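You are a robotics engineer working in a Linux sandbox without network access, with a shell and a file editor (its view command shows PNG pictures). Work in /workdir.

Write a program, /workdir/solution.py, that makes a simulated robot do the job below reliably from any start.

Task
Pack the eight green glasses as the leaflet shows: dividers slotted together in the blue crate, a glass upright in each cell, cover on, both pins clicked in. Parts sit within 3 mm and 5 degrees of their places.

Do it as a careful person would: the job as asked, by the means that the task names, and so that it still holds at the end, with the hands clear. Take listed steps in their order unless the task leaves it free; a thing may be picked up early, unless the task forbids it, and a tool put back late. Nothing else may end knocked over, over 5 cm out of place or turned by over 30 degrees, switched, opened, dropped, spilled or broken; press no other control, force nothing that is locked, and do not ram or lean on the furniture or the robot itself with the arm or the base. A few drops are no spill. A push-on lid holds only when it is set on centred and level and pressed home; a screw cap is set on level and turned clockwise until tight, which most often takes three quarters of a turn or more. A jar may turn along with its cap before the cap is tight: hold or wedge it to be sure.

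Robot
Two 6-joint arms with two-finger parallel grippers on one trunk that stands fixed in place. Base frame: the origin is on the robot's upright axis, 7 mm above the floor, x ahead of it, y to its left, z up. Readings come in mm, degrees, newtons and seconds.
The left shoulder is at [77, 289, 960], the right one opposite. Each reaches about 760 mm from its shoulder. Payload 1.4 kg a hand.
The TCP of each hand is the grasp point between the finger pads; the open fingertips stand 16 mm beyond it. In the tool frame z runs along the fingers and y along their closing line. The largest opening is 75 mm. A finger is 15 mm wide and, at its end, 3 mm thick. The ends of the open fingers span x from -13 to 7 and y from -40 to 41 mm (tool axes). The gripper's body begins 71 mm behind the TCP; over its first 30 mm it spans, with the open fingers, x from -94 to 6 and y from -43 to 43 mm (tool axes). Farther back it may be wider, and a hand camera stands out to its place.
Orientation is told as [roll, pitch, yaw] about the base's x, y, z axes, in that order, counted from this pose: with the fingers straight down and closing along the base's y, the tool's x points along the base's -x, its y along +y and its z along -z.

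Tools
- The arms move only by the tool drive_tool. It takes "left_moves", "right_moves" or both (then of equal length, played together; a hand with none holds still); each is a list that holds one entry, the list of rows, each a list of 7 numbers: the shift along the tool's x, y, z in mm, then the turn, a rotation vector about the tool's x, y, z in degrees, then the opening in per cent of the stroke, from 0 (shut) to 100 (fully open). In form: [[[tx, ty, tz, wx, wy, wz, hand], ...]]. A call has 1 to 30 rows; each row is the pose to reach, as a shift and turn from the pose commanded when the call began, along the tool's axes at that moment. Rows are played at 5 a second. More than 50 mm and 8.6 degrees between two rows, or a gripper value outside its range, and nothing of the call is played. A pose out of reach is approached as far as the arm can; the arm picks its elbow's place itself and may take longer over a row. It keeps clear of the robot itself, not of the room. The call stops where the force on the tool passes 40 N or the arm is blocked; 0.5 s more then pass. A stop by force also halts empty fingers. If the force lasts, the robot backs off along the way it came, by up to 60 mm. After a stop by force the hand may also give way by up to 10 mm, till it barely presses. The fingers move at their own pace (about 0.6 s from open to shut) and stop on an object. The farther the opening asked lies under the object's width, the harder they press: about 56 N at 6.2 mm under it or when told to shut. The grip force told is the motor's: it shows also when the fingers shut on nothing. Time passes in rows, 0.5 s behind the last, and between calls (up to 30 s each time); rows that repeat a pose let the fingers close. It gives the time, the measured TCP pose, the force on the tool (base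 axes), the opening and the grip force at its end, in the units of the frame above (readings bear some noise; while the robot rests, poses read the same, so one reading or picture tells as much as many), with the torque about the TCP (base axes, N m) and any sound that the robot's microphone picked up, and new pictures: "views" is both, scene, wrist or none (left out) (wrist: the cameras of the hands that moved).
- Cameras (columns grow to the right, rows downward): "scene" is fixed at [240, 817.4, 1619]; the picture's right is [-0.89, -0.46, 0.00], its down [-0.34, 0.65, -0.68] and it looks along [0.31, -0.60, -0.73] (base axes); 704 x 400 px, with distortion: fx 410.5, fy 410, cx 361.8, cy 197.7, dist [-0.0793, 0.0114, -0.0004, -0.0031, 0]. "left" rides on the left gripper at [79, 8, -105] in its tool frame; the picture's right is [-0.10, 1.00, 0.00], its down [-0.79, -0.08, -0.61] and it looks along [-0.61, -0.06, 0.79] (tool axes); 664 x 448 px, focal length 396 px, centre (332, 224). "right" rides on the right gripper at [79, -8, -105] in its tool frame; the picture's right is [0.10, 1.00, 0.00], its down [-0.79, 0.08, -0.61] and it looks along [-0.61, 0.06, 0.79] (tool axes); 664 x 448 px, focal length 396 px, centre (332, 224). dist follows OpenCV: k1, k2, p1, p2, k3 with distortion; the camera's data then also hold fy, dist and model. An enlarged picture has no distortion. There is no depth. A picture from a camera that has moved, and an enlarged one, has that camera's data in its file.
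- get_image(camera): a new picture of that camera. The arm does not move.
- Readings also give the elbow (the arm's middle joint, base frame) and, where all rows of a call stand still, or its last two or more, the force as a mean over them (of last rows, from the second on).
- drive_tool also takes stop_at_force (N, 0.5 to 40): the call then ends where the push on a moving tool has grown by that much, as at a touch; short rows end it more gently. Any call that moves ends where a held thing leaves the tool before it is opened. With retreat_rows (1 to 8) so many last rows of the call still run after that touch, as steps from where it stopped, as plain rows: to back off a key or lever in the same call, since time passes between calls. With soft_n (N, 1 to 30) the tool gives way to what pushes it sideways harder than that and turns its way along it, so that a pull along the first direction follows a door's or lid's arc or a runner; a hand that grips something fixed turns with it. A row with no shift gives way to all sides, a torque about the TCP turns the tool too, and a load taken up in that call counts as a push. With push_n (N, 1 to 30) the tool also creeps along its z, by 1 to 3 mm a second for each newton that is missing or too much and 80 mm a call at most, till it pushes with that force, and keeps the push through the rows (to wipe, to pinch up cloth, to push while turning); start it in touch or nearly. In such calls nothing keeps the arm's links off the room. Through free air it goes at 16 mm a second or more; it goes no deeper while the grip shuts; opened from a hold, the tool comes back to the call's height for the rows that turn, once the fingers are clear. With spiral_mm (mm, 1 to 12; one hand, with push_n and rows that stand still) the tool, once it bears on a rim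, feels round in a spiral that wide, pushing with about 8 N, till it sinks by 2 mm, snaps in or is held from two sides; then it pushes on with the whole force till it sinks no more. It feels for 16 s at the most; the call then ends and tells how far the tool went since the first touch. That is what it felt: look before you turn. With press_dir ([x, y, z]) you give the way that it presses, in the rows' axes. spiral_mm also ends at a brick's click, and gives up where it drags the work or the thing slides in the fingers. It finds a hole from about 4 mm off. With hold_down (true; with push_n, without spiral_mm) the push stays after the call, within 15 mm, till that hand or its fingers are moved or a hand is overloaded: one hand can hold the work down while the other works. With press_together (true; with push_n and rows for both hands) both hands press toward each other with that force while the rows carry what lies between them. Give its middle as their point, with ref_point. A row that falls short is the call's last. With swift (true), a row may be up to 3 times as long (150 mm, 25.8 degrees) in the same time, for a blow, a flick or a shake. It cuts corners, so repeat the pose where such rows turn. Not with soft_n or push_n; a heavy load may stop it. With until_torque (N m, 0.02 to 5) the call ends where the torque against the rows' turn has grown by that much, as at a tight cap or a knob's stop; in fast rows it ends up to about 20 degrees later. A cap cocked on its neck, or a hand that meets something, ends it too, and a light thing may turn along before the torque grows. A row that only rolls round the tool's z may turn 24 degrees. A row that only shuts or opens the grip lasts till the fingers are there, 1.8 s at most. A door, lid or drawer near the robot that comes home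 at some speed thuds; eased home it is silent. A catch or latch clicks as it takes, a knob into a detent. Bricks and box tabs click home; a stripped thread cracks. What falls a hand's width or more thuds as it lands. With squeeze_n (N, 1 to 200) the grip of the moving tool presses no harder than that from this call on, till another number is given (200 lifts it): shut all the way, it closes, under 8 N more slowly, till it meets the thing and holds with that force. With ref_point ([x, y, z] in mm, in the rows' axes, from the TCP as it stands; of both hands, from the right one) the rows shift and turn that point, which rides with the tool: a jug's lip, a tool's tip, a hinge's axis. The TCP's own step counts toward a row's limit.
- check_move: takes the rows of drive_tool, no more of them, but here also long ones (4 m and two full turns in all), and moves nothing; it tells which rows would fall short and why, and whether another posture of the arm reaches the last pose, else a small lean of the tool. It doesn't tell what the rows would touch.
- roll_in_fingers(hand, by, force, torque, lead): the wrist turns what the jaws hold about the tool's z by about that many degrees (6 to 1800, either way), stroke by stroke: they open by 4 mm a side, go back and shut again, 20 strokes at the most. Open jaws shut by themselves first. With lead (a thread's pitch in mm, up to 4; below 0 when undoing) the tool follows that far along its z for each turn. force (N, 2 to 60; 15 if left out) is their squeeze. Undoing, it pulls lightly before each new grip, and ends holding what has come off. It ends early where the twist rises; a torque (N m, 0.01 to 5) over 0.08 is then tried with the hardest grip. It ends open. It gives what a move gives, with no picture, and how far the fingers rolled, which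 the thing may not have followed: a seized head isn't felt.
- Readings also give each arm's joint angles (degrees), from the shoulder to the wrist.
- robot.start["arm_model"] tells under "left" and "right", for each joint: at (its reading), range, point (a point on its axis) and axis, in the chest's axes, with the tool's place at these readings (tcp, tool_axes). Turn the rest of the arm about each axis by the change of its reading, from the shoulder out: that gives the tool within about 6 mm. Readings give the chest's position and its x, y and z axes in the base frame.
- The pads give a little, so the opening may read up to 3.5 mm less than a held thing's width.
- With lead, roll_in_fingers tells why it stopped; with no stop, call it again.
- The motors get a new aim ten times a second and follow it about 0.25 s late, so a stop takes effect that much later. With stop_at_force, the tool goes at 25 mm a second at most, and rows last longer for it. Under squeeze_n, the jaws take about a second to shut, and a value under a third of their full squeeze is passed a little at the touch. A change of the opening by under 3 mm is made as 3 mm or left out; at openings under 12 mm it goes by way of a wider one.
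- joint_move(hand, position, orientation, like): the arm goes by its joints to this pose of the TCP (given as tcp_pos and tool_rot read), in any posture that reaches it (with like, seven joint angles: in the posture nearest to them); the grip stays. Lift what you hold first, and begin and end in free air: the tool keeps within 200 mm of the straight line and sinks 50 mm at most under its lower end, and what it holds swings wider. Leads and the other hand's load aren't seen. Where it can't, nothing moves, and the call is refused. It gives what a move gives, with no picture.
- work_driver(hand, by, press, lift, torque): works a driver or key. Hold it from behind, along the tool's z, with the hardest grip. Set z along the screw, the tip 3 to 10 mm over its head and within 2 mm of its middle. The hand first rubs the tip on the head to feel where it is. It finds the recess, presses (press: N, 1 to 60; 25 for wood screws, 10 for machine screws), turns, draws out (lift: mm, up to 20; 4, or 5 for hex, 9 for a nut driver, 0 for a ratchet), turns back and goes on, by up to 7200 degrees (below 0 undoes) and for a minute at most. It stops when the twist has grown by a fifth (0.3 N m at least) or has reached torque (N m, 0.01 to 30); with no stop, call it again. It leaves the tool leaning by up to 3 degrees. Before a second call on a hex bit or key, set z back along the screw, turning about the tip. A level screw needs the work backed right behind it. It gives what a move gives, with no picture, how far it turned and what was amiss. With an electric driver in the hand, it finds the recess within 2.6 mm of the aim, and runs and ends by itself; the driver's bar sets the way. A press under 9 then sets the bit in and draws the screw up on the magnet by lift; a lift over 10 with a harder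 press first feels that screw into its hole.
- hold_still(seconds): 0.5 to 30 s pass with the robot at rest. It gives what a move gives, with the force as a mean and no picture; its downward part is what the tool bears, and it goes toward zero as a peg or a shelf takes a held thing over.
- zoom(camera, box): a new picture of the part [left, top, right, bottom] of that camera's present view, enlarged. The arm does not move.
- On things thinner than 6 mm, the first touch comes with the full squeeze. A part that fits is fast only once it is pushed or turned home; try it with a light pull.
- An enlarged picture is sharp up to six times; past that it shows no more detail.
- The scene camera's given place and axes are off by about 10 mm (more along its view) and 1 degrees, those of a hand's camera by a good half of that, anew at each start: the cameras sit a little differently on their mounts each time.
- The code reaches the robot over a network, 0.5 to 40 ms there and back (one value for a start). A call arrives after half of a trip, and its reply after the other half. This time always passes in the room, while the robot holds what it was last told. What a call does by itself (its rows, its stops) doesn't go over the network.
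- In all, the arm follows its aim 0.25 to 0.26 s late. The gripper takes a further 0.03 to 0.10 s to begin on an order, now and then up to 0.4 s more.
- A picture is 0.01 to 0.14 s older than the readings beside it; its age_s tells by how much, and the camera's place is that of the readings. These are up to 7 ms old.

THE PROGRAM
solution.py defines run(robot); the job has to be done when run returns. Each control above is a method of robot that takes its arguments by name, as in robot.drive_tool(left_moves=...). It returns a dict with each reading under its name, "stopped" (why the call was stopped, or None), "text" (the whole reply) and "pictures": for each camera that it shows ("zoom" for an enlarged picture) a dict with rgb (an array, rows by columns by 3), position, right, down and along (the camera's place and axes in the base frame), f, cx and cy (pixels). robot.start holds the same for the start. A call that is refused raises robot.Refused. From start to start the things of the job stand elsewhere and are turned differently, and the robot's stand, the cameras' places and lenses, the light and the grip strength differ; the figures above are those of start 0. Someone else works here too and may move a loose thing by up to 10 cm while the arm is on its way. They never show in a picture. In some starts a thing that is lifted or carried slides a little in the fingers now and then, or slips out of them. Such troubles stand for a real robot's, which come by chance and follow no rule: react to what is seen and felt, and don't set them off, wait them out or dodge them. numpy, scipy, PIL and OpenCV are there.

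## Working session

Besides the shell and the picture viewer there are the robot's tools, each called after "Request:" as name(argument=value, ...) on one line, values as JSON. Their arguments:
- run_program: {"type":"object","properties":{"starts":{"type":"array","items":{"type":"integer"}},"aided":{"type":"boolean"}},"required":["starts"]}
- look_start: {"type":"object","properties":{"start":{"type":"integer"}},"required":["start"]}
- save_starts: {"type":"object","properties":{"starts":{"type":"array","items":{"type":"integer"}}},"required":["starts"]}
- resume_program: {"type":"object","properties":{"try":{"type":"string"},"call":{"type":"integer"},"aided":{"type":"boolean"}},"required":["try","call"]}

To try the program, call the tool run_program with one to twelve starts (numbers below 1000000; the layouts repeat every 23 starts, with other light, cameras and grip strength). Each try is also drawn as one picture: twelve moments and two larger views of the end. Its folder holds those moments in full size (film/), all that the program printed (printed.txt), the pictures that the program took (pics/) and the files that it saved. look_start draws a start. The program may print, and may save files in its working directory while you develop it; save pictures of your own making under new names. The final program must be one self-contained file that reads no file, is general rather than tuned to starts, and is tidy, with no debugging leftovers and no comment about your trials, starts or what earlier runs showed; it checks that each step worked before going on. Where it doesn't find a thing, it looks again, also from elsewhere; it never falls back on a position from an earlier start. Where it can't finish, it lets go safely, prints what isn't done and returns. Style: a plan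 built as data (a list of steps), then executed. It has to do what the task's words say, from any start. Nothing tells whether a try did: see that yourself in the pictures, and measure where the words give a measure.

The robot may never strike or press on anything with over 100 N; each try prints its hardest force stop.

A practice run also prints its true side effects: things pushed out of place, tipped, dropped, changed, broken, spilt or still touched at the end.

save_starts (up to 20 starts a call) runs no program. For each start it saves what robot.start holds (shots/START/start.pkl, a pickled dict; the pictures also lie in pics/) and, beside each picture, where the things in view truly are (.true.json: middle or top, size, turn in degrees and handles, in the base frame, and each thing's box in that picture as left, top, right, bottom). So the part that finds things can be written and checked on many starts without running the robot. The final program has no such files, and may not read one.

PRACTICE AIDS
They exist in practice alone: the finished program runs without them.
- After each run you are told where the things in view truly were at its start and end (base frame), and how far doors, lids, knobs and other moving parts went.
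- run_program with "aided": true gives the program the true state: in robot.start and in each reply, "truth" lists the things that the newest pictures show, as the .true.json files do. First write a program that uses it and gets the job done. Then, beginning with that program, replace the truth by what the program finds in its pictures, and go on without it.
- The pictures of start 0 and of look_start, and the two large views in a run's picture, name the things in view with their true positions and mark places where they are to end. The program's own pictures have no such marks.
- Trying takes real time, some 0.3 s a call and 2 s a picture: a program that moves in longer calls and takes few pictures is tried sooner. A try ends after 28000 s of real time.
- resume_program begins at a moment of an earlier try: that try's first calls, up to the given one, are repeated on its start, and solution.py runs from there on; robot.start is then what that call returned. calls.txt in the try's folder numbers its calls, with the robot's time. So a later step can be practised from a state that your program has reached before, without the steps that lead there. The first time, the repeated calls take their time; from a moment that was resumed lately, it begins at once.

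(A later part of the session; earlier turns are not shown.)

Request:
run_program(starts=[112,113,114,115,116,117,118,119,120,121,122,104], aided=true)

```text
start 112: the program ran to its end; ended at 1125 s after 852 calls; force stops 0; side effects: none; picture: runs/052_start112/film.png
truly, at the start (base frame, mm): blue glass crate middle [528.0, 39.0, 770.0], turned 166.0 degrees; long divider middle [511.0, 403.0, 775.0], turned 5.0 degrees; short divider middle [583.0, 450.0, 775.0], turned 5.0 degrees; short divider middle [433.0, 438.0, 775.0], turned 5.0 degrees; short divider middle [505.0, 486.0, 775.0], turned 5.0 degrees; green dessert glass middle [657.0, -174.0, 788.0], turned -33.0 degrees; green dessert glass middle [654.0, -271.0, 788.0], turned -83.0 degrees; green dessert glass middle [664.0, -350.0, 788.0], turned -83.0 degrees; green dessert glass middle [574.0, -201.0, 788.0], turned -142.0 degrees; green dessert glass middle [575.0, -280.0, 788.0], turned -83.0 degrees; green dessert glass middle [570.0, -385.0, 788.0], turned -99.0 degrees; green dessert glass middle [445.0, -187.0, 788.0], turned -123.0 degrees; green dessert glass middle [495.0, -290.0, 788.0], turned -83.0 degrees; clear crate cover middle [483.0, 269.0, 788.0], turned -170.0 degrees; red locking pin middle [433.0, -273.0, 765.0], turned -102.0 degrees; red locking pin middle [465.0, -374.0, 777.0], turned -83.0 degrees
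truly, at the end (base frame, mm): blue glass crate middle [507.0, 8.0, 770.0], turned 108.0 degrees; long divider middle [507.0, 8.0, 771.0], turned -72.0 degrees; short divider middle [488.0, 69.0, 771.0], turned 18.0 degrees; green dessert glass middle [545.0, -14.0, 784.0], turned -23.0 degrees; green dessert glass middle [505.0, 108.0, 784.0], turned -30.0 degrees; green dessert glass middle [525.0, 47.0, 784.0], turned -27.0 degrees; green dessert glass middle [565.0, -74.0, 784.0], turned -101.0 degrees; green dessert glass middle [449.0, 90.0, 784.0], turned -33.0 degrees; green dessert glass middle [468.0, 29.0, 784.0], turned -33.0 degrees; green dessert glass middle [508.0, -92.0, 784.0], turned -81.0 degrees; green dessert glass middle [489.0, -32.0, 784.0], turned -30.0 degrees; clear crate cover middle [507.0, 8.0, 816.0], turned 108.0 degrees; red locking pin middle [460.0, 153.0, 793.0], turned 89.0 degrees

start 113: the program ran to its end; ended at 1084 s after 819 calls; force stops 0; side effects: none; picture: runs/052_start113/film.png
truly, at the start (base frame, mm): blue glass crate middle [425.0, 104.0, 762.0], turned -124.0 degrees; long divider middle [420.0, 491.0, 767.0], turned 0.0 degrees; short divider middle [495.0, 534.0, 767.0], turned 0.0 degrees; short divider middle [345.0, 533.0, 767.0], turned 0.0 degrees; short divider middle [420.0, 575.0, 767.0], turned 0.0 degrees; green dessert glass middle [518.0, -131.0, 780.0], turned 1.0 degrees; green dessert glass middle [530.0, -220.0, 780.0], turned -92.0 degrees; green dessert glass middle [528.0, -300.0, 780.0], turned -92.0 degrees; green dessert glass middle [452.0, -138.0, 780.0], turned -92.0 degrees; green dessert glass middle [450.0, -218.0, 780.0], turned -92.0 degrees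; green dessert glass middle [448.0, -298.0, 780.0], turned -92.0 degrees; green dessert glass middle [338.0, -142.0, 780.0], turned -151.0 degrees; green dessert glass middle [349.0, -228.0, 780.0], turned 90.0 degrees; clear crate cover middle [439.0, 376.0, 779.0], turned 1.0 degrees; red locking pin middle [388.0, -296.0, 769.0], turned -92.0 degrees; red locking pin middle [310.0, -310.0, 756.0], turned -125.0 degrees
truly, at the end (base frame, mm): blue glass crate middle [425.0, 104.0, 762.0], turned -124.0 degrees; long divider middle [425.0, 104.0, 763.0], turned -124.0 degrees; short divider middle [389.0, 51.0, 763.0], turned -34.0 degrees; green dessert glass middle [467.0, 112.0, 776.0], turned -6.0 degrees; green dessert glass middle [432.0, 61.0, 776.0], turned -89.0 degrees; green dessert glass middle [382.0, 94.0, 776.0], turned -83.0 degrees; green dessert glass middle [504.0, 166.0, 776.0], turned -112.0 degrees; green dessert glass middle [419.0, 147.0, 776.0], turned -88.0 degrees; green dessert glass middle [396.0, 8.0, 776.0], turned -88.0 degrees; green dessert glass middle [454.0, 200.0, 776.0], turned -89.0 degrees; green dessert glass middle [347.0, 41.0, 776.0], turned 81.0 degrees; clear crate cover middle [425.0, 104.0, 807.0], turned -125.0 degrees; red locking pin middle [339.0, -22.0, 784.0], turned -31.0 degrees; red locking pin middle [511.0, 230.0, 785.0], turned 95.0 degrees; divider board middle [420.0, 461.0, 749.0], turned -90.0 degrees

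start 114: the program ran to its end; ended at 1086 s after 765 calls; force stops 0; side effects: none; picture: runs/052_start114/film.png
truly, at the start (base frame, mm): blue glass crate middle [503.0, 66.0, 760.0], turned 85.0 degrees; long divider middle [461.0, 441.0, 765.0], turned 8.0 degrees; short divider middle [529.0, 493.0, 765.0], turned 8.0 degrees; short divider middle [381.0, 471.0, 765.0], turned 8.0 degrees; short divider middle [449.0, 524.0, 765.0], turned 8.0 degrees; green dessert glass middle [638.0, -170.0, 778.0], turned -159.0 degrees; green dessert glass middle [643.0, -240.0, 778.0], turned -83.0 degrees; green dessert glass middle [710.0, -336.0, 775.0], turned -119.0 degrees; green dessert glass middle [554.0, -170.0, 778.0], turned -83.0 degrees; green dessert glass middle [563.0, -250.0, 778.0], turned -83.0 degrees; green dessert glass middle [573.0, -338.0, 778.0], turned -159.0 degrees; green dessert glass middle [441.0, -178.0, 778.0], turned -173.0 degrees; green dessert glass middle [495.0, -235.0, 778.0], turned 179.0 degrees; clear crate cover middle [476.0, 346.0, 778.0], turned 8.0 degrees; red locking pin middle [361.0, -306.0, 747.0], turned -1.0 degrees; red locking pin middle [421.0, -231.0, 755.0], turned -167.0 degrees
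truly, at the end (base frame, mm): blue glass crate middle [503.0, 66.0, 760.0], turned 85.0 degrees; long divider middle [502.0, 67.0, 761.0], turned -95.0 degrees; short divider middle [497.0, 3.0, 761.0], turned -5.0 degrees; green dessert glass middle [535.0, 96.0, 774.0], turned -140.0 degrees; green dessert glass middle [476.0, 101.0, 774.0], turned -49.0 degrees; green dessert glass middle [482.0, 165.0, 774.0], turned -67.0 degrees; green dessert glass middle [524.0, -31.0, 774.0], turned -67.0 degrees; green dessert glass middle [471.0, 37.0, 774.0], turned -61.0 degrees; green dessert glass middle [530.0, 32.0, 774.0], turned -120.0 degrees; green dessert glass middle [540.0, 159.0, 774.0], turned -159.0 degrees; green dessert glass middle [465.0, -27.0, 774.0], turned -153.0 degrees; clear crate cover middle [503.0, 66.0, 806.0], turned -95.0 degrees; red locking pin middle [489.0, -85.0, 783.0], turned -179.0 degrees; red locking pin middle [519.0, 243.0, 758.0], turned -171.0 degrees; divider board middle [466.0, 411.0, 747.0], turned -82.0 degrees

start 115: the program ran to its end; ended at 1071 s after 761 calls; force stops 0; side effects: none; picture: runs/052_start115/film.png
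truly, at the start (base frame, mm): blue glass crate middle [490.0, 68.0, 764.0], turned -131.0 degrees; long divider middle [476.0, 429.0, 769.0], turned 8.0 degrees; short divider middle [544.0, 481.0, 769.0], turned 8.0 degrees; short divider middle [396.0, 460.0, 769.0], turned 8.0 degrees; short divider middle [464.0, 512.0, 769.0], turned 8.0 degrees; green dessert glass middle [651.0, -152.0, 782.0], turned 30.0 degrees; green dessert glass middle [649.0, -260.0, 782.0], turned -79.0 degrees; green dessert glass middle [643.0, -326.0, 782.0], turned 13.0 degrees; green dessert glass middle [571.0, -164.0, 782.0], turned -126.0 degrees; green dessert glass middle [571.0, -296.0, 782.0], turned -165.0 degrees; green dessert glass middle [441.0, -192.0, 782.0], turned 98.0 degrees; green dessert glass middle [431.0, -327.0, 782.0], turned 120.0 degrees; green dessert glass middle [492.0, -291.0, 782.0], turned -79.0 degrees; clear crate cover middle [489.0, 334.0, 781.0], turned 8.0 degrees; red locking pin middle [497.0, -341.0, 758.0], turned 116.0 degrees; red locking pin middle [568.0, -346.0, 758.0], turned 95.0 degrees
truly, at the end (base frame, mm): blue glass crate middle [408.0, 40.0, 764.0], turned 102.0 degrees; long divider middle [408.0, 40.0, 765.0], turned -78.0 degrees; short divider middle [421.0, -23.0, 765.0], turned 12.0 degrees; short divider middle [407.0, 40.0, 765.0], turned 12.0 degrees; short divider middle [394.0, 102.0, 765.0], turned 12.0 degrees; green dessert glass middle [417.0, 139.0, 778.0], turned 65.0 degrees; green dessert glass middle [429.0, 76.0, 778.0], turned -39.0 degrees; green dessert glass middle [359.0, 128.0, 778.0], turned 86.0 degrees; green dessert glass middle [443.0, 14.0, 778.0], turned -93.0 degrees; green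 dessert glass middle [372.0, 65.0, 778.0], turned -111.0 degrees; green dessert glass middle [457.0, -48.0, 778.0], turned 129.0 degrees; green dessert glass middle [398.0, -61.0, 778.0], turned 86.0 degrees; green dessert glass middle [384.0, 1.0, 778.0], turned -26.0 degrees; clear crate cover middle [407.0, 39.0, 809.0], turned -78.0 degrees; red locking pin middle [438.0, -110.0, 786.0], turned -67.0 degrees; red locking pin middle [376.0, 189.0, 786.0], turned 74.0 degrees

start 116: the program ran to its end; ended at 975 s after 717 calls; force stops 0; side effects: none; picture: runs/052_start116/film.png
truly, at the start (base frame, mm): blue glass crate middle [477.0, -85.0, 764.0], turned 0.0 degrees; long divider middle [543.0, 263.0, 769.0], turned -7.0 degrees; short divider middle [622.0, 296.0, 769.0], turned -7.0 degrees; short divider middle [473.0, 313.0, 769.0], turned -7.0 degrees; short divider middle [553.0, 346.0, 769.0], turned -7.0 degrees; green dessert glass middle [560.0, -362.0, 782.0], turned -97.0 degrees; green dessert glass middle [584.0, -269.0, 774.0], turned 145.0 degrees; green dessert glass middle [536.0, -539.0, 782.0], turned 131.0 degrees; green dessert glass middle [461.0, -257.0, 774.0], turned 115.0 degrees; green dessert glass middle [482.0, -379.0, 782.0], turned -119.0 degrees; green dessert glass middle [451.0, -517.0, 782.0], turned -2.0 degrees; green dessert glass middle [401.0, -343.0, 782.0], turned -97.0 degrees; green dessert glass middle [392.0, -423.0, 782.0], turned -97.0 degrees; clear crate cover middle [517.0, 118.0, 782.0], turned 5.0 degrees; red locking pin middle [316.0, -344.0, 752.0], turned 169.0 degrees; red locking pin middle [276.0, -366.0, 751.0], turned 137.0 degrees
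truly, at the end (base frame, mm): blue glass crate middle [417.0, -141.0, 764.0], turned 48.0 degrees; long divider middle [417.0, -141.0, 765.0], turned 48.0 degrees; short divider middle [417.0, -141.0, 765.0], turned -42.0 degrees; short divider middle [460.0, -93.0, 765.0], turned -42.0 degrees; green dessert glass middle [461.0, -137.0, 778.0], turned -91.0 degrees; green dessert glass middle [504.0, -89.0, 778.0], turned 144.0 degrees; green dessert glass middle [458.0, -50.0, 778.0], turned 160.0 degrees; green dessert glass middle [376.0, -233.0, 778.0], turned 33.0 degrees; green dessert glass middle [331.0, -194.0, 778.0], turned -18.0 degrees; green dessert glass middle [416.0, -97.0, 778.0], turned 22.0 degrees; green dessert glass middle [419.0, -185.0, 778.0], turned -95.0 degrees; green dessert glass middle [374.0, -144.0, 778.0], turned 12.0 degrees; clear crate cover middle [417.0, -141.0, 810.0], turned 48.0 degrees; red locking pin middle [316.0, -255.0, 787.0], turned -139.0 degrees; red locking pin middle [518.0, -28.0, 788.0], turned -78.0 degrees; glass board middle [457.0, -430.0, 754.0], turned -97.0 degrees

start 117: the program ran to its end; ended at 1262 s after 957 calls; force stops 0; side effects: none; picture: runs/052_start117/film.png
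truly, at the start (base frame, mm): blue glass crate middle [444.0, 17.0, 770.0], turned 1.0 degrees; long divider middle [444.0, 423.0, 775.0], turned 7.0 degrees; short divider middle [514.0, 473.0, 775.0], turned 7.0 degrees; short divider middle [365.0, 456.0, 775.0], turned 7.0 degrees; short divider middle [435.0, 507.0, 775.0], turned 7.0 degrees; green dessert glass middle [516.0, -111.0, 780.0], turned -133.0 degrees; green dessert glass middle [629.0, -361.0, 788.0], turned 2.0 degrees; green dessert glass middle [501.0, -216.0, 788.0], turned -134.0 degrees; green dessert glass middle [517.0, -316.0, 788.0], turned 140.0 degrees; green dessert glass middle [343.0, -309.0, 785.0], turned -1.0 degrees; green dessert glass middle [386.0, -186.0, 788.0], turned 122.0 degrees; green dessert glass middle [425.0, -285.0, 788.0], turned -84.0 degrees; clear crate cover middle [455.0, 328.0, 787.0], turned 7.0 degrees; red locking pin middle [521.0, -380.0, 764.0], turned 12.0 degrees; red locking pin middle [441.0, -391.0, 764.0], turned -132.0 degrees; divider board middle [448.0, 393.0, 757.0], turned -83.0 degrees
truly, at the end (base frame, mm): blue glass crate middle [357.0, 38.0, 770.0], turned -85.0 degrees; long divider middle [356.0, 38.0, 771.0], turned -85.0 degrees; short divider middle [363.0, -26.0, 771.0], turned 5.0 degrees; short divider middle [357.0, 38.0, 771.0], turned 5.0 degrees; short divider middle [350.0, 102.0, 771.0], turned 5.0 degrees; green dessert glass middle [377.0, 137.0, 784.0], turned 4.0 degrees; green dessert glass middle [317.0, 131.0, 784.0], turned -47.0 degrees; green dessert glass middle [383.0, 73.0, 784.0], turned 49.0 degrees; green dessert glass middle [324.0, 68.0, 784.0], turned -99.0 degrees; green dessert glass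 middle [390.0, 9.0, 784.0], turned -164.0 degrees; green dessert glass middle [336.0, -60.0, 784.0], turned -29.0 degrees; green dessert glass middle [394.0, -55.0, 784.0], turned 73.0 degrees; green dessert glass middle [329.0, 3.0, 784.0], turned -34.0 degrees; clear crate cover middle [356.0, 38.0, 815.0], turned -85.0 degrees; red locking pin middle [371.0, -114.0, 792.0], turned -78.0 degrees; red locking pin middle [342.0, 190.0, 792.0], turned 104.0 degrees

start 118: the program ran to its end; ended at 979 s after 734 calls; force stops 0; side effects: none; picture: runs/052_start118/film.png
truly, at the start (base frame, mm): blue glass crate middle [387.0, 21.0, 754.0], turned 82.0 degrees; long divider middle [383.0, 391.0, 759.0], turned 7.0 degrees; short divider middle [453.0, 442.0, 759.0], turned 7.0 degrees; short divider middle [304.0, 425.0, 759.0], turned 7.0 degrees; short divider middle [374.0, 475.0, 759.0], turned 7.0 degrees; green dessert glass middle [551.0, -202.0, 772.0], turned -85.0 degrees; green dessert glass middle [576.0, -270.0, 772.0], turned 175.0 degrees; green dessert glass middle [619.0, -353.0, 769.0], turned -62.0 degrees; green dessert glass middle [471.0, -209.0, 772.0], turned -85.0 degrees; green dessert glass middle [477.0, -288.0, 772.0], turned -85.0 degrees; green dessert glass middle [484.0, -368.0, 772.0], turned -85.0 degrees; green dessert glass middle [391.0, -215.0, 772.0], turned -85.0 degrees; green dessert glass middle [358.0, -302.0, 772.0], turned -29.0 degrees; clear crate cover middle [394.0, 296.0, 771.0], turned 7.0 degrees; red locking pin middle [550.0, -349.0, 749.0], turned 12.0 degrees; red locking pin middle [348.0, -406.0, 749.0], turned -136.0 degrees
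truly, at the end (base frame, mm): blue glass crate middle [386.0, 22.0, 754.0], turned 82.0 degrees; long divider middle [386.0, 22.0, 755.0], turned -98.0 degrees; short divider middle [395.0, 85.0, 755.0], turned -9.0 degrees; green dessert glass middle [370.0, 122.0, 768.0], turned -63.0 degrees; green dessert glass middle [420.0, 49.0, 768.0], turned -159.0 degrees; green dessert glass middle [428.0, 111.0, 768.0], turned -26.0 degrees; green dessert glass middle [411.0, -14.0, 768.0], turned -61.0 degrees; green dessert glass middle [359.0, 58.0, 768.0], turned -52.0 degrees; green dessert glass middle [351.0, -6.0, 768.0], turned -41.0 degrees; green dessert glass middle [343.0, -69.0, 768.0], turned -150.0 degrees; green dessert glass middle [402.0, -77.0, 768.0], turned -74.0 degrees; clear crate cover middle [386.0, 22.0, 799.0], turned -98.0 degrees; red locking pin middle [407.0, 173.0, 776.0], turned 42.0 degrees; red locking pin middle [364.0, -129.0, 776.0], turned -124.0 degrees; divider board middle [387.0, 362.0, 741.0], turned -83.0 degrees

start 119: the program ran to its end; ended at 1024 s after 760 calls; force stops 0; side effects: none; picture: runs/052_start119/film.png
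truly, at the start (base frame, mm): blue glass crate middle [397.0, 205.0, 762.0], turned 55.0 degrees; long divider middle [308.0, 545.0, 767.0], turned 14.0 degrees; short divider middle [225.0, 568.0, 767.0], turned 14.0 degrees; short divider middle [287.0, 627.0, 767.0], turned 14.0 degrees; green dessert glass middle [562.0, -18.0, 780.0], turned -76.0 degrees; green dessert glass middle [582.0, -95.0, 780.0], turned -76.0 degrees; green dessert glass middle [632.0, -189.0, 780.0], turned 104.0 degrees; green dessert glass middle [482.0, 15.0, 777.0], turned -3.0 degrees; green dessert glass middle [504.0, -115.0, 780.0], turned -76.0 degrees; green dessert glass middle [524.0, -192.0, 780.0], turned -76.0 degrees; green dessert glass middle [327.0, -90.0, 777.0], turned -179.0 degrees; green dessert glass middle [385.0, -152.0, 780.0], turned -79.0 degrees; clear crate cover middle [332.0, 452.0, 779.0], turned 14.0 degrees; red locking pin middle [466.0, -207.0, 769.0], turned -76.0 degrees; red locking pin middle [405.0, -69.0, 756.0], turned 91.0 degrees; divider board middle [316.0, 516.0, 749.0], turned -76.0 degrees
truly, at the end (base frame, mm): blue glass crate middle [397.0, 205.0, 762.0], turned 55.0 degrees; long divider middle [397.0, 205.0, 763.0], turned 55.0 degrees; short divider middle [397.0, 205.0, 763.0], turned -35.0 degrees; short divider middle [433.0, 258.0, 763.0], turned -35.0 degrees; short divider middle [360.0, 152.0, 763.0], turned -35.0 degrees; green dessert glass middle [475.0, 267.0, 776.0], turned -33.0 degrees; green dessert glass middle [354.0, 196.0, 776.0], turned -2.0 degrees; green dessert glass middle [403.0, 162.0, 776.0], turned -176.0 degrees; green dessert glass middle [391.0, 248.0, 776.0], turned 8.0 degrees;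 green dessert glass middle [367.0, 109.0, 776.0], turned -88.0 degrees; green dessert glass middle [318.0, 144.0, 776.0], turned 16.0 degrees; green dessert glass middle [426.0, 301.0, 776.0], turned -16.0 degrees; green dessert glass middle [438.0, 214.0, 776.0], turned -24.0 degrees; clear crate cover middle [396.0, 205.0, 807.0], turned 55.0 degrees; red locking pin middle [310.0, 80.0, 784.0], turned -30.0 degrees; red locking pin middle [483.0, 331.0, 785.0], turned 83.0 degrees

start 120: the program ran to its end; ended at 1106 s after 839 calls; force stops 0; side effects: none; picture: runs/052_start120/film.png
truly, at the start (base frame, mm): blue glass crate middle [432.0, -42.0, 768.0], turned -179.0 degrees; long divider middle [445.0, 365.0, 773.0], turned -4.0 degrees; short divider middle [523.0, 402.0, 773.0], turned -4.0 degrees; short divider middle [373.0, 411.0, 773.0], turned -4.0 degrees; short divider middle [450.0, 448.0, 773.0], turned -4.0 degrees; green dessert glass middle [511.0, -257.0, 787.0], turned -92.0 degrees; green dessert glass middle [523.0, -323.0, 787.0], turned -93.0 degrees; green dessert glass middle [530.0, -423.0, 787.0], turned -69.0 degrees; green dessert glass middle [521.0, -182.0, 779.0], turned -33.0 degrees; green dessert glass middle [380.0, -335.0, 787.0], turned -144.0 degrees; green dessert glass middle [426.0, -414.0, 787.0], turned -92.0 degrees; green dessert glass middle [329.0, -223.0, 787.0], turned 68.0 degrees; green dessert glass middle [264.0, -332.0, 784.0], turned 174.0 degrees; clear crate cover middle [439.0, 269.0, 786.0], turned -4.0 degrees; red locking pin middle [366.0, -412.0, 775.0], turned -92.0 degrees; red locking pin middle [306.0, -410.0, 775.0], turned -92.0 degrees
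truly, at the end (base frame, mm): blue glass crate middle [374.0, -7.0, 768.0], turned -66.0 degrees; long divider middle [373.0, -7.0, 769.0], turned -66.0 degrees; short divider middle [399.0, -65.0, 769.0], turned 24.0 degrees; short divider middle [373.0, -6.0, 769.0], turned 24.0 degrees; short divider middle [348.0, 52.0, 769.0], turned 24.0 degrees; green dessert glass middle [333.0, 9.0, 783.0], turned -38.0 degrees; green dessert glass middle [362.0, 93.0, 783.0], turned -32.0 degrees; green dessert glass middle [359.0, -47.0, 783.0], turned 10.0 degrees; green dessert glass middle [389.0, 35.0, 783.0], turned 17.0 degrees; green dessert glass middle [307.0, 69.0, 783.0], turned -76.0 degrees; green dessert glass middle [438.0, -82.0, 783.0], turned -92.0 degrees; green dessert glass middle [385.0, -106.0, 783.0], turned 36.0 degrees; green dessert glass middle [414.0, -23.0, 783.0], turned 111.0 degrees; clear crate cover middle [373.0, -6.0, 814.0], turned -66.0 degrees; red locking pin middle [312.0, 133.0, 791.0], turned 37.0 degrees; red locking pin middle [435.0, -146.0, 791.0], turned -114.0 degrees

start 121: the program ran to its end; ended at 985 s after 701 calls; force stops 0; side effects: none; picture: runs/052_start121/film.png
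truly, at the start (base frame, mm): blue glass crate middle [488.0, 59.0, 763.0], turned 176.0 degrees; long divider middle [562.0, 354.0, 768.0], turned -9.0 degrees; short divider middle [643.0, 384.0, 768.0], turned -9.0 degrees; short divider middle [494.0, 407.0, 768.0], turned -9.0 degrees; short divider middle [575.0, 437.0, 768.0], turned -9.0 degrees; green dessert glass middle [513.0, -258.0, 781.0], turned -103.0 degrees; green dessert glass middle [495.0, -336.0, 781.0], turned -103.0 degrees; green dessert glass middle [529.0, -424.0, 779.0], turned -90.0 degrees; green dessert glass middle [459.0, -181.0, 776.0], turned 174.0 degrees; green dessert glass middle [417.0, -319.0, 781.0], turned -103.0 degrees; green dessert glass middle [407.0, -409.0, 781.0], turned -80.0 degrees; green dessert glass middle [374.0, -203.0, 781.0], turned -100.0 degrees; green dessert glass middle [271.0, -225.0, 778.0], turned -52.0 degrees; clear crate cover middle [547.0, 259.0, 780.0], turned -9.0 degrees; red locking pin middle [277.0, -336.0, 758.0], turned -107.0 degrees; red locking pin middle [343.0, -284.0, 757.0], turned -40.0 degrees
truly, at the end (base frame, mm): blue glass crate middle [365.0, 15.0, 763.0], turned 82.0 degrees; long divider middle [365.0, 15.0, 764.0], turned -98.0 degrees; green dessert glass middle [390.0, -21.0, 777.0], turned -74.0 degrees; green dessert glass middle [340.0, 51.0, 777.0], turned -61.0 degrees; green dessert glass middle [408.0, 105.0, 777.0], turned -46.0 degrees; green dessert glass middle [347.0, 114.0, 777.0], turned 150.0 degrees; green dessert glass middle [400.0, 43.0, 777.0], turned -65.0 degrees; green dessert glass middle [382.0, -85.0, 777.0], turned -107.0 degrees; green dessert glass middle [330.0, -14.0, 777.0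], turned -84.0 degrees; green dessert glass middle [323.0, -77.0, 777.0], turned -16.0 degrees; clear crate cover middle [365.0, 15.0, 808.0], turned -98.0 degrees; red locking pin middle [345.0, -137.0, 785.0], turned -143.0 degrees; red locking pin middle [385.0, 166.0, 785.0], turned 89.0 degrees; glass board middle [403.0, -315.0, 752.0], turned -103.0 degrees

start 122: the program ran to its end; ended at 849 s after 627 calls; force stops 0; side effects: none; picture: runs/052_start122/film.png
truly, at the start (base frame, mm): blue glass crate middle [469.0, 109.0, 767.0], turned 6.0 degrees; long divider middle [420.0, 432.0, 772.0], turned 5.0 degrees; short divider middle [491.0, 481.0, 772.0], turned 5.0 degrees; short divider middle [342.0, 467.0, 772.0], turned 5.0 degrees; short divider middle [413.0, 516.0, 772.0], turned 5.0 degrees; green dessert glass middle [569.0, -84.0, 777.0], turned 140.0 degrees; green dessert glass middle [595.0, -243.0, 785.0], turned -78.0 degrees; green dessert glass middle [650.0, -317.0, 785.0], turned 155.0 degrees; green dessert glass middle [451.0, -81.0, 777.0], turned 82.0 degrees; green dessert glass middle [524.0, -229.0, 785.0], turned 13.0 degrees; green dessert glass middle [508.0, -336.0, 785.0], turned 175.0 degrees; green dessert glass middle [422.0, -197.0, 785.0], turned -78.0 degrees; green dessert glass middle [439.0, -275.0, 785.0], turned -78.0 degrees; clear crate cover middle [429.0, 337.0, 784.0], turned 5.0 degrees; red locking pin middle [363.0, -235.0, 761.0], turned 115.0 degrees; red locking pin middle [444.0, -325.0, 761.0], turned 17.0 degrees
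truly, at the end (base frame, mm): blue glass crate middle [357.0, 74.0, 767.0], turned -98.0 degrees; long divider middle [356.0, 74.0, 768.0], turned -98.0 degrees; short divider middle [357.0, 74.0, 768.0], turned -8.0 degrees; short divider middle [365.0, 137.0, 768.0], turned -8.0 degrees; short divider middle [348.0, 10.0, 768.0], turned -8.0 degrees; green dessert glass middle [390.0, 101.0, 781.0], turned 150.0 degrees; green dessert glass middle [331.0, 110.0, 781.0], turned -56.0 degrees; green dessert glass middle [783.0, -243.0, 766.0], turned 163.0 degrees; green dessert glass middle [382.0, 37.0, 781.0], turned 84.0 degrees; green dessert glass middle [339.0, 174.0, 781.0], turned 42.0 degrees; green dessert glass middle [322.0, 47.0, 781.0], turned -153.0 degrees; green dessert glass middle [314.0, -17.0, 781.0], turned -66.0 degrees; green dessert glass middle [373.0, -26.0, 781.0], turned -125.0 degrees; clear crate cover middle [429.0, 337.0, 784.0], turned 5.0 degrees; red locking pin middle [361.0, -236.0, 761.0], turned -169.0 degrees; red locking pin middle [443.0, -323.0, 761.0], turned 94.0 degrees

start 104: the program ran to its end; ended at 1068 s after 821 calls; force stops 0; side effects: none; picture: runs/052_start104/film.png
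truly, at the start (base frame, mm): blue glass crate middle [491.0, 45.0, 768.0], turned -96.0 degrees; long divider middle [516.0, 406.0, 773.0], turned -5.0 degrees; short divider middle [595.0, 441.0, 773.0], turned -5.0 degrees; short divider middle [445.0, 455.0, 773.0], turned -5.0 degrees; short divider middle [524.0, 490.0, 773.0], turned -5.0 degrees; green dessert glass middle [529.0, -191.0, 786.0], turned -40.0 degrees; green dessert glass middle [501.0, -287.0, 786.0], turned -97.0 degrees; green dessert glass middle [512.0, -366.0, 786.0], turned 43.0 degrees; green dessert glass middle [431.0, -197.0, 786.0], turned -97.0 degrees; green dessert glass middle [422.0, -277.0, 786.0], turned -97.0 degrees; green dessert glass middle [412.0, -356.0, 786.0], turned -97.0 degrees; green dessert glass middle [322.0, -149.0, 786.0], turned 35.0 degrees; green dessert glass middle [323.0, -286.0, 786.0], turned -62.0 degrees; clear crate cover middle [507.0, 311.0, 785.0], turned -5.0 degrees; red locking pin middle [352.0, -349.0, 775.0], turned -97.0 degrees; red locking pin middle [264.0, -354.0, 762.0], turned -115.0 degrees
truly, at the end (base frame, mm): blue glass crate middle [491.0, 45.0, 768.0], turned -96.0 degrees; long divider middle [491.0, 46.0, 769.0], turned -96.0 degrees; short divider middle [485.0, -18.0, 769.0], turned -6.0 degrees; short divider middle [491.0, 46.0, 769.0], turned -6.0 degrees; green dessert glass middle [472.0, 145.0, 782.0], turned -15.0 degrees; green dessert glass middle [517.0, 10.0, 782.0], turned -68.0 degrees; green dessert glass middle [524.0, 75.0, 782.0], turned 82.0 degrees; green dessert glass middle [464.0, 80.0, 782.0], turned -87.0 degrees; green dessert glass middle [511.0, -53.0, 782.0], turned -74.0 degrees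; green dessert glass middle [459.0, 17.0, 782.0], turned -63.0 degrees; green dessert glass middle [531.0, 137.0, 782.0], turned 57.0 degrees; green dessert glass middle [453.0, -47.0, 782.0], turned -48.0 degrees; clear crate cover middle [491.0, 45.0, 813.0], turned -96.0 degrees; red locking pin middle [476.0, -106.0, 791.0], turned -174.0 degrees; glass board middle [407.0, -275.0, 757.0], turned -97.0 degrees
```

```bash
cd /workdir && python3 tools/s.py 052; python3 tools/fin.py 052
```

```text
104:  Llo5.@ Lsh5. Lsh10. Lsh15.@ Rgl10. Rgl15. Lgl20. Rgl20. Rgl25. Rgl25. Rgl35. Rgl35.@ Lco15 <c568p169 stopped in row 5 (left hand): the held thing left the tool; the commanded pose i> <c568p169 the left arm was stopped: stopped in row 5 (left hand): the held thing left the > Lco10.@ Rpi0!!.!!.!!.!!.!!. push!!!*! Rpi2> Lpi32!!. push!!*!@ [1068s p230 cpu 46] 
112: @ Lcr20>@ Llo15~F.~F.G~F..@ Lsh5. Lsh15. Lsh40.@ Rgl15. Rgl15. Rgl20. Rgl25. Rgl25. Rgl35.. Rgl35. Rgl35.@ Lco25....@ Rpi0!!. push!!!!!!* Rpi2> Lpi32!!. push!!!!*!@ [1125s p237 cpu 51] 
113:  Llo5.@ Lsh5. Lsh5. Lsh15.@ Rgl10. Rgl10. Rgl15. Rgl20. Lgl15. Lgl20. Rgl20. Lgl10. Rgl35. Lgl35.@ Lco5.@ Rpi30!!. push!!!*! Rpi2 <c707p213 the hand does not get down to the pin> Rpi1> Lpi37!!.!!. push!!!*!@ [1084s p237 cpu 43] 
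114:  Llo5.@ Lsh5. Lsh5. Lsh10.@ Rgl15. Rgl20. Rgl25. Rgl30. Lgl35. Rgl35. Rgl40. Rgl49> Lgl15.@ Lco10.@ Rpi38!!. push!!!!!*! Rpi2> Lpi32!!. <c677p203 the pin does not show in its seat> Lpi2 <c688p208 the pin is not where it was> Lpi0 <c696p211 the pin is not where it was> Lpi2 Lpi15 <c722p221 the pin is not between the fingers> Lpi10 <c736p226 the pin is not between the fingers> Lpi15 Lpi5 Lpi2 <c763p235 Not done: click both pins in; take the hands away> [1086s p235 cpu 49] {'the pin is not where it was': 5, 'the pin is not between the fingers': 3}
115: @ Lcr0>@ Llo5.@ Lsh5. Lsh5. Lsh10.@ Rgl5. Rgl15. Rgl10. Rgl15. Rgl20. Rgl30. Lgl15. Rgl20. Rgl35.@ Lco10.@ Rpi17> Lpi26!!. push!!*! Rpi10> Rpi32!!. push!!!!*!@ [1071s p223 cpu 55] 
116: @ Rcr0>@ Llo15.@@ Rcr0>@ Lsh20. Lsh25. Lsh25.@ Rgl5. Rgl0. Rgl0. Rgl5. Rgl10. Rgl15. Rgl20. Rgl20.@ Rco40.@ Rpi37!!. push!!!!*! Rpi2> Lpi32!!. push!!!!!*!@ [974s p209 cpu 42] 
117: @ Lcr0>@ Llo5.@ Lsh5. Lsh0. Lsh5.@ Rgl0. Rgl10. Rgl15. Rgl10 <c353p115 stopped in row 6 (right hand): the held thing left the tool; the commanded pose > <c353p115 the right arm was stopped: stopped in row 6 (right hand): the held thing left th> Rgl10. Rgl13. Rgl15 <c439p140 stopped in row 4 (right hand): the held thing left the tool; the commanded pose > <c439p140 the right arm was stopped: stopped in row 4 (right hand): the held thing left th> Rgl20. Lgl5. Rgl31. Rgl40> Rgl35@@@@. Lgl5.@ Lco5.@ Rpi32!!. push!!*! Rpi13> Lpi32!!. push!!!*!@ [1262s p266 cpu 74] 
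118:  Llo5.@ Lsh5. Lsh5. Lsh15.@ Rgl5. Rgl0. Rgl15. Rgl10. Rgl15. Rgl20. Lgl0. Rgl20. Rgl30@@.@ Lco5.@ Rpi2> Rpi32!!. push!!!*! Rpi3> Lpi31!*!.@ [979s p227 cpu 39] 
119:  <c19p6 left hand out of reach the arm would meet the robot's body; short by 9.0 mm and > <c21p6 REFUSED drive_tool row 1 steps farther than a row can; nothing moved> <c21p6 row 1 steps farther than a row can; nothing moved> <c21p6 UNEXPECTED Traceback (most recent call last):> <c21p6 Refused: row 1 steps farther than a row can; nothing moved> Llo0.@ Lsh5. Lsh5. Lsh5.@ Lgl7. Rgl20. Rgl20. Lgl14. Lgl25. Rgl35. Rgl35. Lgl35.@ Lco0.@ Rpi30!!. push!!!*! Lpi18> Lpi37 <c676p201 the hand does not get down to the pin> Lpi38 <c686p203 the hand does not get down to the pin> Lpi36!!. push!!!!*!@ [1024s p217 cpu 42] 
120: @ Rcr0>@ Llo5.@ Lsh5. Lsh5. Lsh5.@ Rgl5. Rgl10. Rgl10. Rgl20. Rgl15. Rgl15. Rgl20. Lgl20. Rgl12.@ Lco5.@ Rpi15!!.!!. <c704p208 right hand out of reach joint 4 at its end (1 is at the shoulder); short by 10.0>!!.!!.!!. push!!!*! Rpi15!!.!!. push!!!*!@ [1106s p239 cpu 62] 
121: @ Lcr0>@ Llo10.@ Lsh5. Lsh10. Lsh25.@ Rgl10. Rgl0. Rgl10. Rgl20. Rgl20. Rgl9. Lgl5. Rgl9. Lgl33.@ Lco10.@ Rpi2> Lpi31!*!. Rpi10> Rpi32!!. push!!!*!@ [985s p211 cpu 52] 
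122: @ Lcr0>@ Llo5.@ Lsh1. Lsh1. Lsh5.@ Rgl10. Rgl0. Rgl10. Rgl10. Rgl15. Lgl0. Rgl20. Lgl20. Rgl25. Rgl30 <c615p184 stopped in row 8 (right hand): the held thing left the tool; the commanded pose > <c615p184 the right arm was stopped: stopped in row 8 (right hand): the held thing left th> <c620p185 the left hand finds no place to look from> <c622p185 the left hand finds no place to look from> <c625p185 Not done: stand a glass in each cell; put the cover on; click both pins in; take> [849s p185 cpu 54] {'the left hand finds no place to look fro': 5}
052_start104 lo 1.0/0/0 | sh 1.0/0/0 | gl 1.9/0/0 | co 0.0/0/0 | pi 1.1/0/0 1.0/0/2
052_start112 lo 0.0/0/0 | sh 0.8/0/0 | gl 1.0/0/0 | co 0.0/0/0 | pi 1.1/2/0 0.1/0/2
052_start113 lo 0.0/0/0 | sh 1.1/0/0 | gl 1.9/0/0 | co 0.0/0/0 | pi 0.9/0/0 0.9/0/3
052_start114 lo 1.4/0/0 | sh 1.0/0/0 | gl 1.4/0/0 | co 0.0/0/0 | pi 1.1/1/1 5.3/18/17
052_start115 lo 0.0/0/0 | sh 1.0/0/0 | gl 2.3/0/0 | co 1.4/0/0 | pi 0.3/0/0 1.9/0/2
052_start116 lo 0.0/0/0 | sh 0.5/0/0 | gl 1.8/0/0 | co 0.0/0/0 | pi 1.2/1/1 1.0/1/2
052_start117 lo 1.0/0/0 | sh 1.4/0/0 | gl 1.7/0/0 | co 1.0/0/0 | pi 0.7/0/0 1.7/0/1
052_start118 lo 0.0/0/0 | sh 0.6/0/0 | gl 2.2/0/0 | co 0.0/0/0 | pi 0.8/0/0 0.2/0/0
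052_start119 lo 0.0/0/0 | sh 0.9/0/0 | gl 1.9/0/0 | co 1.0/0/0 | pi 0.4/0/0 1.8/0/3
052_start120 lo 1.0/0/0 | sh 1.4/0/0 | gl 2.5/0/0 | co 1.4/0/0 | pi 0.8/1/0 1.0/0/3
052_start121 lo 0.0/0/0 | sh 0.6/0/0 | gl 1.7/0/0 | co 0.0/0/0 | pi 1.2/0/0 1.6/0/0
052_start122 lo 1.0/0/0 | sh 1.0/0/0 | gl(7!) 1.8/0/0 | co(0!)  | pi(0!) 
```

```bash
cd /workdir && awk -F'[][ ]' '$2>=625 && $2<=700' runs/052_start114/out.txt | cut -c1-200 | head -90; echo; head -40 runs/052_start119/out.txt | cut -c1-260
```

```text
[625 888s p189]   fit see_held 1.00 55 [ 0.2  0.2 -0.7 -0.2 -0.1 -0.2]
[625 888s p189] see_held -> width 19.2 true-est [1.4 0.6 2.3] yaw -19.6 tilt 87/88.3
[625 888s p189] SET_DOWN [374.5  22.9 745.3]
[627 894s p190]   fit see_held 1.00 56 [ 0.1 -0.  -0.3  0.   0.2 -0. ]
[627 894s p190] see_held -> width 19.2 true-est [-1.6 -1.4  3.3] yaw -25.6 tilt 86/87.8
[636 914s p191] ROUTE call 636 cpu 40
[636 914s p191] TAKE left pin [365.3  40.  744.6] tilt 88 lean 32 cost 3.9 grip 15
[638 919s p192]   fit see_thing 0.94 83 [ 0.6  0.  -1.6  0.   0.8 -0. ]
[642 923s p193]   fit see_thing 0.97 63 [ 0.4 -0.3  0.  -0.  -0.2 -0. ]
[644 926s p193] take -> width 19.2 lag [-0.1  0.5 -0.1  0.1 -0.1  0.1]
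[646 928s p194]   fit see_held 0.66 21 [ 2.6 -0.2  4.5  0.3 -6.1  0. ]
[646 928s p194] see_held -> width 19.2 true-est [ 1.8 -0.6 -5.1] yaw 28.7 tilt 70/93.5
[648 934s p195]   fit see_held 0.61 19 [ 0.  -0.3  4.3 -0.4  6.5 -1.1]
[648 934s p195] see_held -> width 19.2 true-est [-4.2 -1.5  4.3] yaw 9.5 tilt 23/12.0
[648 934s p195]   fit see_crate 0.89 201 [ 0.9  1.5 -1.  -0.1  0.5  0.2]
[652 939s p196]   fit see_held 0.62 18 [ 0.5 -0.2  4.1 -0.5  4.8 -1. ]
[652 939s p196] see_held -> width 19.2 true-est [-3.9  1.   1.6] yaw 9.0 tilt 12/1.7
[652 939s p196]   fit see_crate 0.77 79 [ 0.1  0.  -0.7 -0.   0.   0. ]
[654 940s p197]   fit see_held 0.65 17 [ 0.5 -0.3  5.1  0.3  2.2 -0.1]
[654 940s p197] see_held -> width 19.2 true-est [-5.2  2.   1.1] yaw 8.9 tilt 13/3.1
[654 940s p197]   fit see_crate 0.78 82 [ 0.4  0.2  0.   0.  -0.   0. ]
[656 941s p198]   fit see_held 0.65 17 [ 1.2 -0.2  4.6  0.4  0.3  0.1]
[656 941s p198] see_held -> width 19.2 true-est [-4.9  1.7  1. ] yaw 9.0 tilt 15/2.5
[656 941s p198]   fit see_crate 0.78 83 [-0.1  0.  -0.1  0.  -0.   0.1]
[658 942s p199]   fit see_held 0.70 21 [ 2.  -0.3  5.3  0.5 -4.6  0.2]
[658 942s p199] see_held -> width 19.2 true-est [-5.9  2.1  1.4] yaw 9.2 tilt 17/5.4
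[658 942s p199]   fit see_crate 0.79 82 [-0.1 -0.2 -0.   0.   0.  -0. ]
[665 951s p199] press -> 8 [513.9 236.6 815.9] [0.7, 0.6, 7.1]
[666 953s p199] press -> 12 [509.9 249.9 795. ] [-1.9, 4.1, 9.6]
[666 953s p199] offer -> True (0, 0, 0) -12.3
[671 961s p200]   fit see_crate 1.00 130 [-0.7 -1.9 -1.2  0.1 -1.  -0.2]
[671 961s p200]   fit seat_seen 0.32 20 [ -0.6  -0.5  11.2   6.1 -12.2   0.1]
[673 963s p201]   fit see_crate 0.96 131 [ 0.5  0.6  0.8  0.3 -0.1  0.1]
[673 963s p201]   fit seat_seen 0.19 13 [  0.    0.1   9.1   4.6 -12.5  -0.1]
[675 965s p202]   fit see_crate 0.97 150 [-0.   1.3 -1.3  0.2  0.1 -0.1]
[675 965s p202]   fit seat_seen 0.32 24 [  0.4  -0.7   6.8 -11.9  -4.4  -0.1]
[677 967s p203]   fit see_crate 1.00 126 [-0.7 -0.2 -0.2 -0.1 -0.   0. ]
[677 967s p203]   fit seat_seen 0.20 13 [ -0.1   0.5   9.9  -5.8 -10.5  -0.2]
[680 970s p204] CARRY pin 1 call 680 cpu 41
[682 972s p205]   fit see_thing 0.55 30 [ 1.6 -0.1  1.3 -0.   0.4  0. ]
[684 974s p206]   fit see_thing 0.53 33 [-3.7 -2.1 -0.7 -2.3 -2.8  0. ]
[686 977s p207] ROUTE call 686 cpu 42
[686 977s p207] TAKE left pin [520.3 252.1 757.2] tilt 2 lean 2 cost 2.8 grip 20
[688 980s p208]   fit see_thing 0.23 16 [ 1.  -0.3  0.5 -0.   0.5 -0. ]
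[690 983s p208] CARRY pin 1 call 690 cpu 42
[692 984s p209]   fit see_thing 0.45 29 [-1.9  6.2 -4.8 -5.9  1.1  0. ]
[694 986s p210] ROUTE call 694 cpu 43
[694 986s p210] TAKE left pin [519.  246.8 760.9] tilt 0 lean 0 cost 3.7 grip 20
[696 989s p211]   fit see_thing 0.25 18 [ 1.  -0.5  0.1 -0.8 -0.6  0. ]
[698 992s p211] CARRY pin 1 call 698 cpu 43
[700 994s p212]   fit see_thing 0.58 35 [-0.2  5.4 -2.3 -6.1 -3.3  0. ]

[19 34s p6] TEXT drive_tool None left hand out of reach, approached as far as the arm can: row 9 (row 9: the arm would meet the robot's body; short by 9.0 mm and 6.0 degrees)
[21 35s p6] REFUSED drive_tool row 1 steps farther than a row can; nothing moved
row 1 steps farther than a row can; nothing moved
UNEXPECTED Traceback (most recent call last):
  File "solution.py", line 2328, in perform
    if action(packer, *arguments):
       ~~~~~~^^^^^^^^^^^^^^^^^^^^
  File "solution.py", line 1782, in get_ready
    crates[hand] = self.calibrate(self.use(hand), crates.get('left'))
                   ~~~~~~~~~~~~~~^^^^^^^^^^^^^^^^^^^^^^^^^^^^^^^^^^^^
  File "solution.py", line 1770, in calibrate
    self.bench.travel(arm, tools[merit.argmax()])
    ~~~~~~~~~~~~~~~~~^^^^^^^^^^^^^^^^^^^^^^^^^^^^
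  File "solution.py", line 1426, in travel
    arm.follow([[np.interp(share * rows[-1], rows, joint) for joint in way.T] for share in eased(rows[-1])]
    ~~~~~~~~~~^^^^^^^^^^^^^^^^^^^^^^^^^^^^^^^^^^^^^^^^^^^^^^^^^^^^^^^^^^^^^^^^^^^^^^^^^^^^^^^^^^^^^^^^^^^^^
               + [end])
               ^^^^^^^^
  File "solution.py", line 917, in follow
    self.play([forward(self.hand, joints) for joints in way], **options)
    ~~~~~~~~~^^^^^^^^^^^^^^^^^^^^^^^^^^^^^^^^^^^^^^^^^^^^^^^^^^^^^^^^^^^
  File "solution.py", line 900, in play
    reply = self.robot.drive_tool(**{self.hand + '_moves': [rows]}, **options)
  File "solution.py", line 2367, in f
    try: r=maybe_drop(s.r,name,kw) or getattr(s.r,name)(**kw)
                                      ~~~~~~~~~~~~~~~~~^^^^^^
           ~~~~~~~~~~~~^^
Refused: row 1 steps farther than a row can; nothing moved

[48 81s p17] cal left [391.4 209.3 741.3] 55.8 [1.8 4.3 3.2 1.8 1.3 1.9 2.1 1.6 3.3 3.7] [-0.   0.  -0.  -0.1 -1.3  0.   0.5  0.6  0.8 -1.7 -0.3  0.   0.   0.3 -0.9  0.7 -0.  -1.6  0.4 -0.  -0. ]
[71 125s p28] cal right [392.3 205.5 740.1] 55.3 [1.2 1.4 1.6 1.9 1.6 2.4 2.4 3.6 1.8 2. ] [ 0.  -0.   0.  -0.5 -0.5  0.  -0.3  0.2  1.1  0.  -0.   0.   0.   0.2 -0.7  0.3  0.1 -0.2 -0.4 -0.1 -0. ]
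[102 175s p41] CRATE_MOVE call 102 cpu 12 [('long ', 1), ('short', 3), ('cover', 1), ('glass', 8), ('pin', 2), ('pin h', 1)]
[102 175s p41] crate_move -> None
[102 175s p41] CARRY long divider 1 call 102 cpu 13
[105 190s p42] ROUTE call 105 cpu 13
[105 190s p42] TAKE left long divider [301.9 547.6 769.5] tilt 0 lean 0 cost 0.7 grip 36
```

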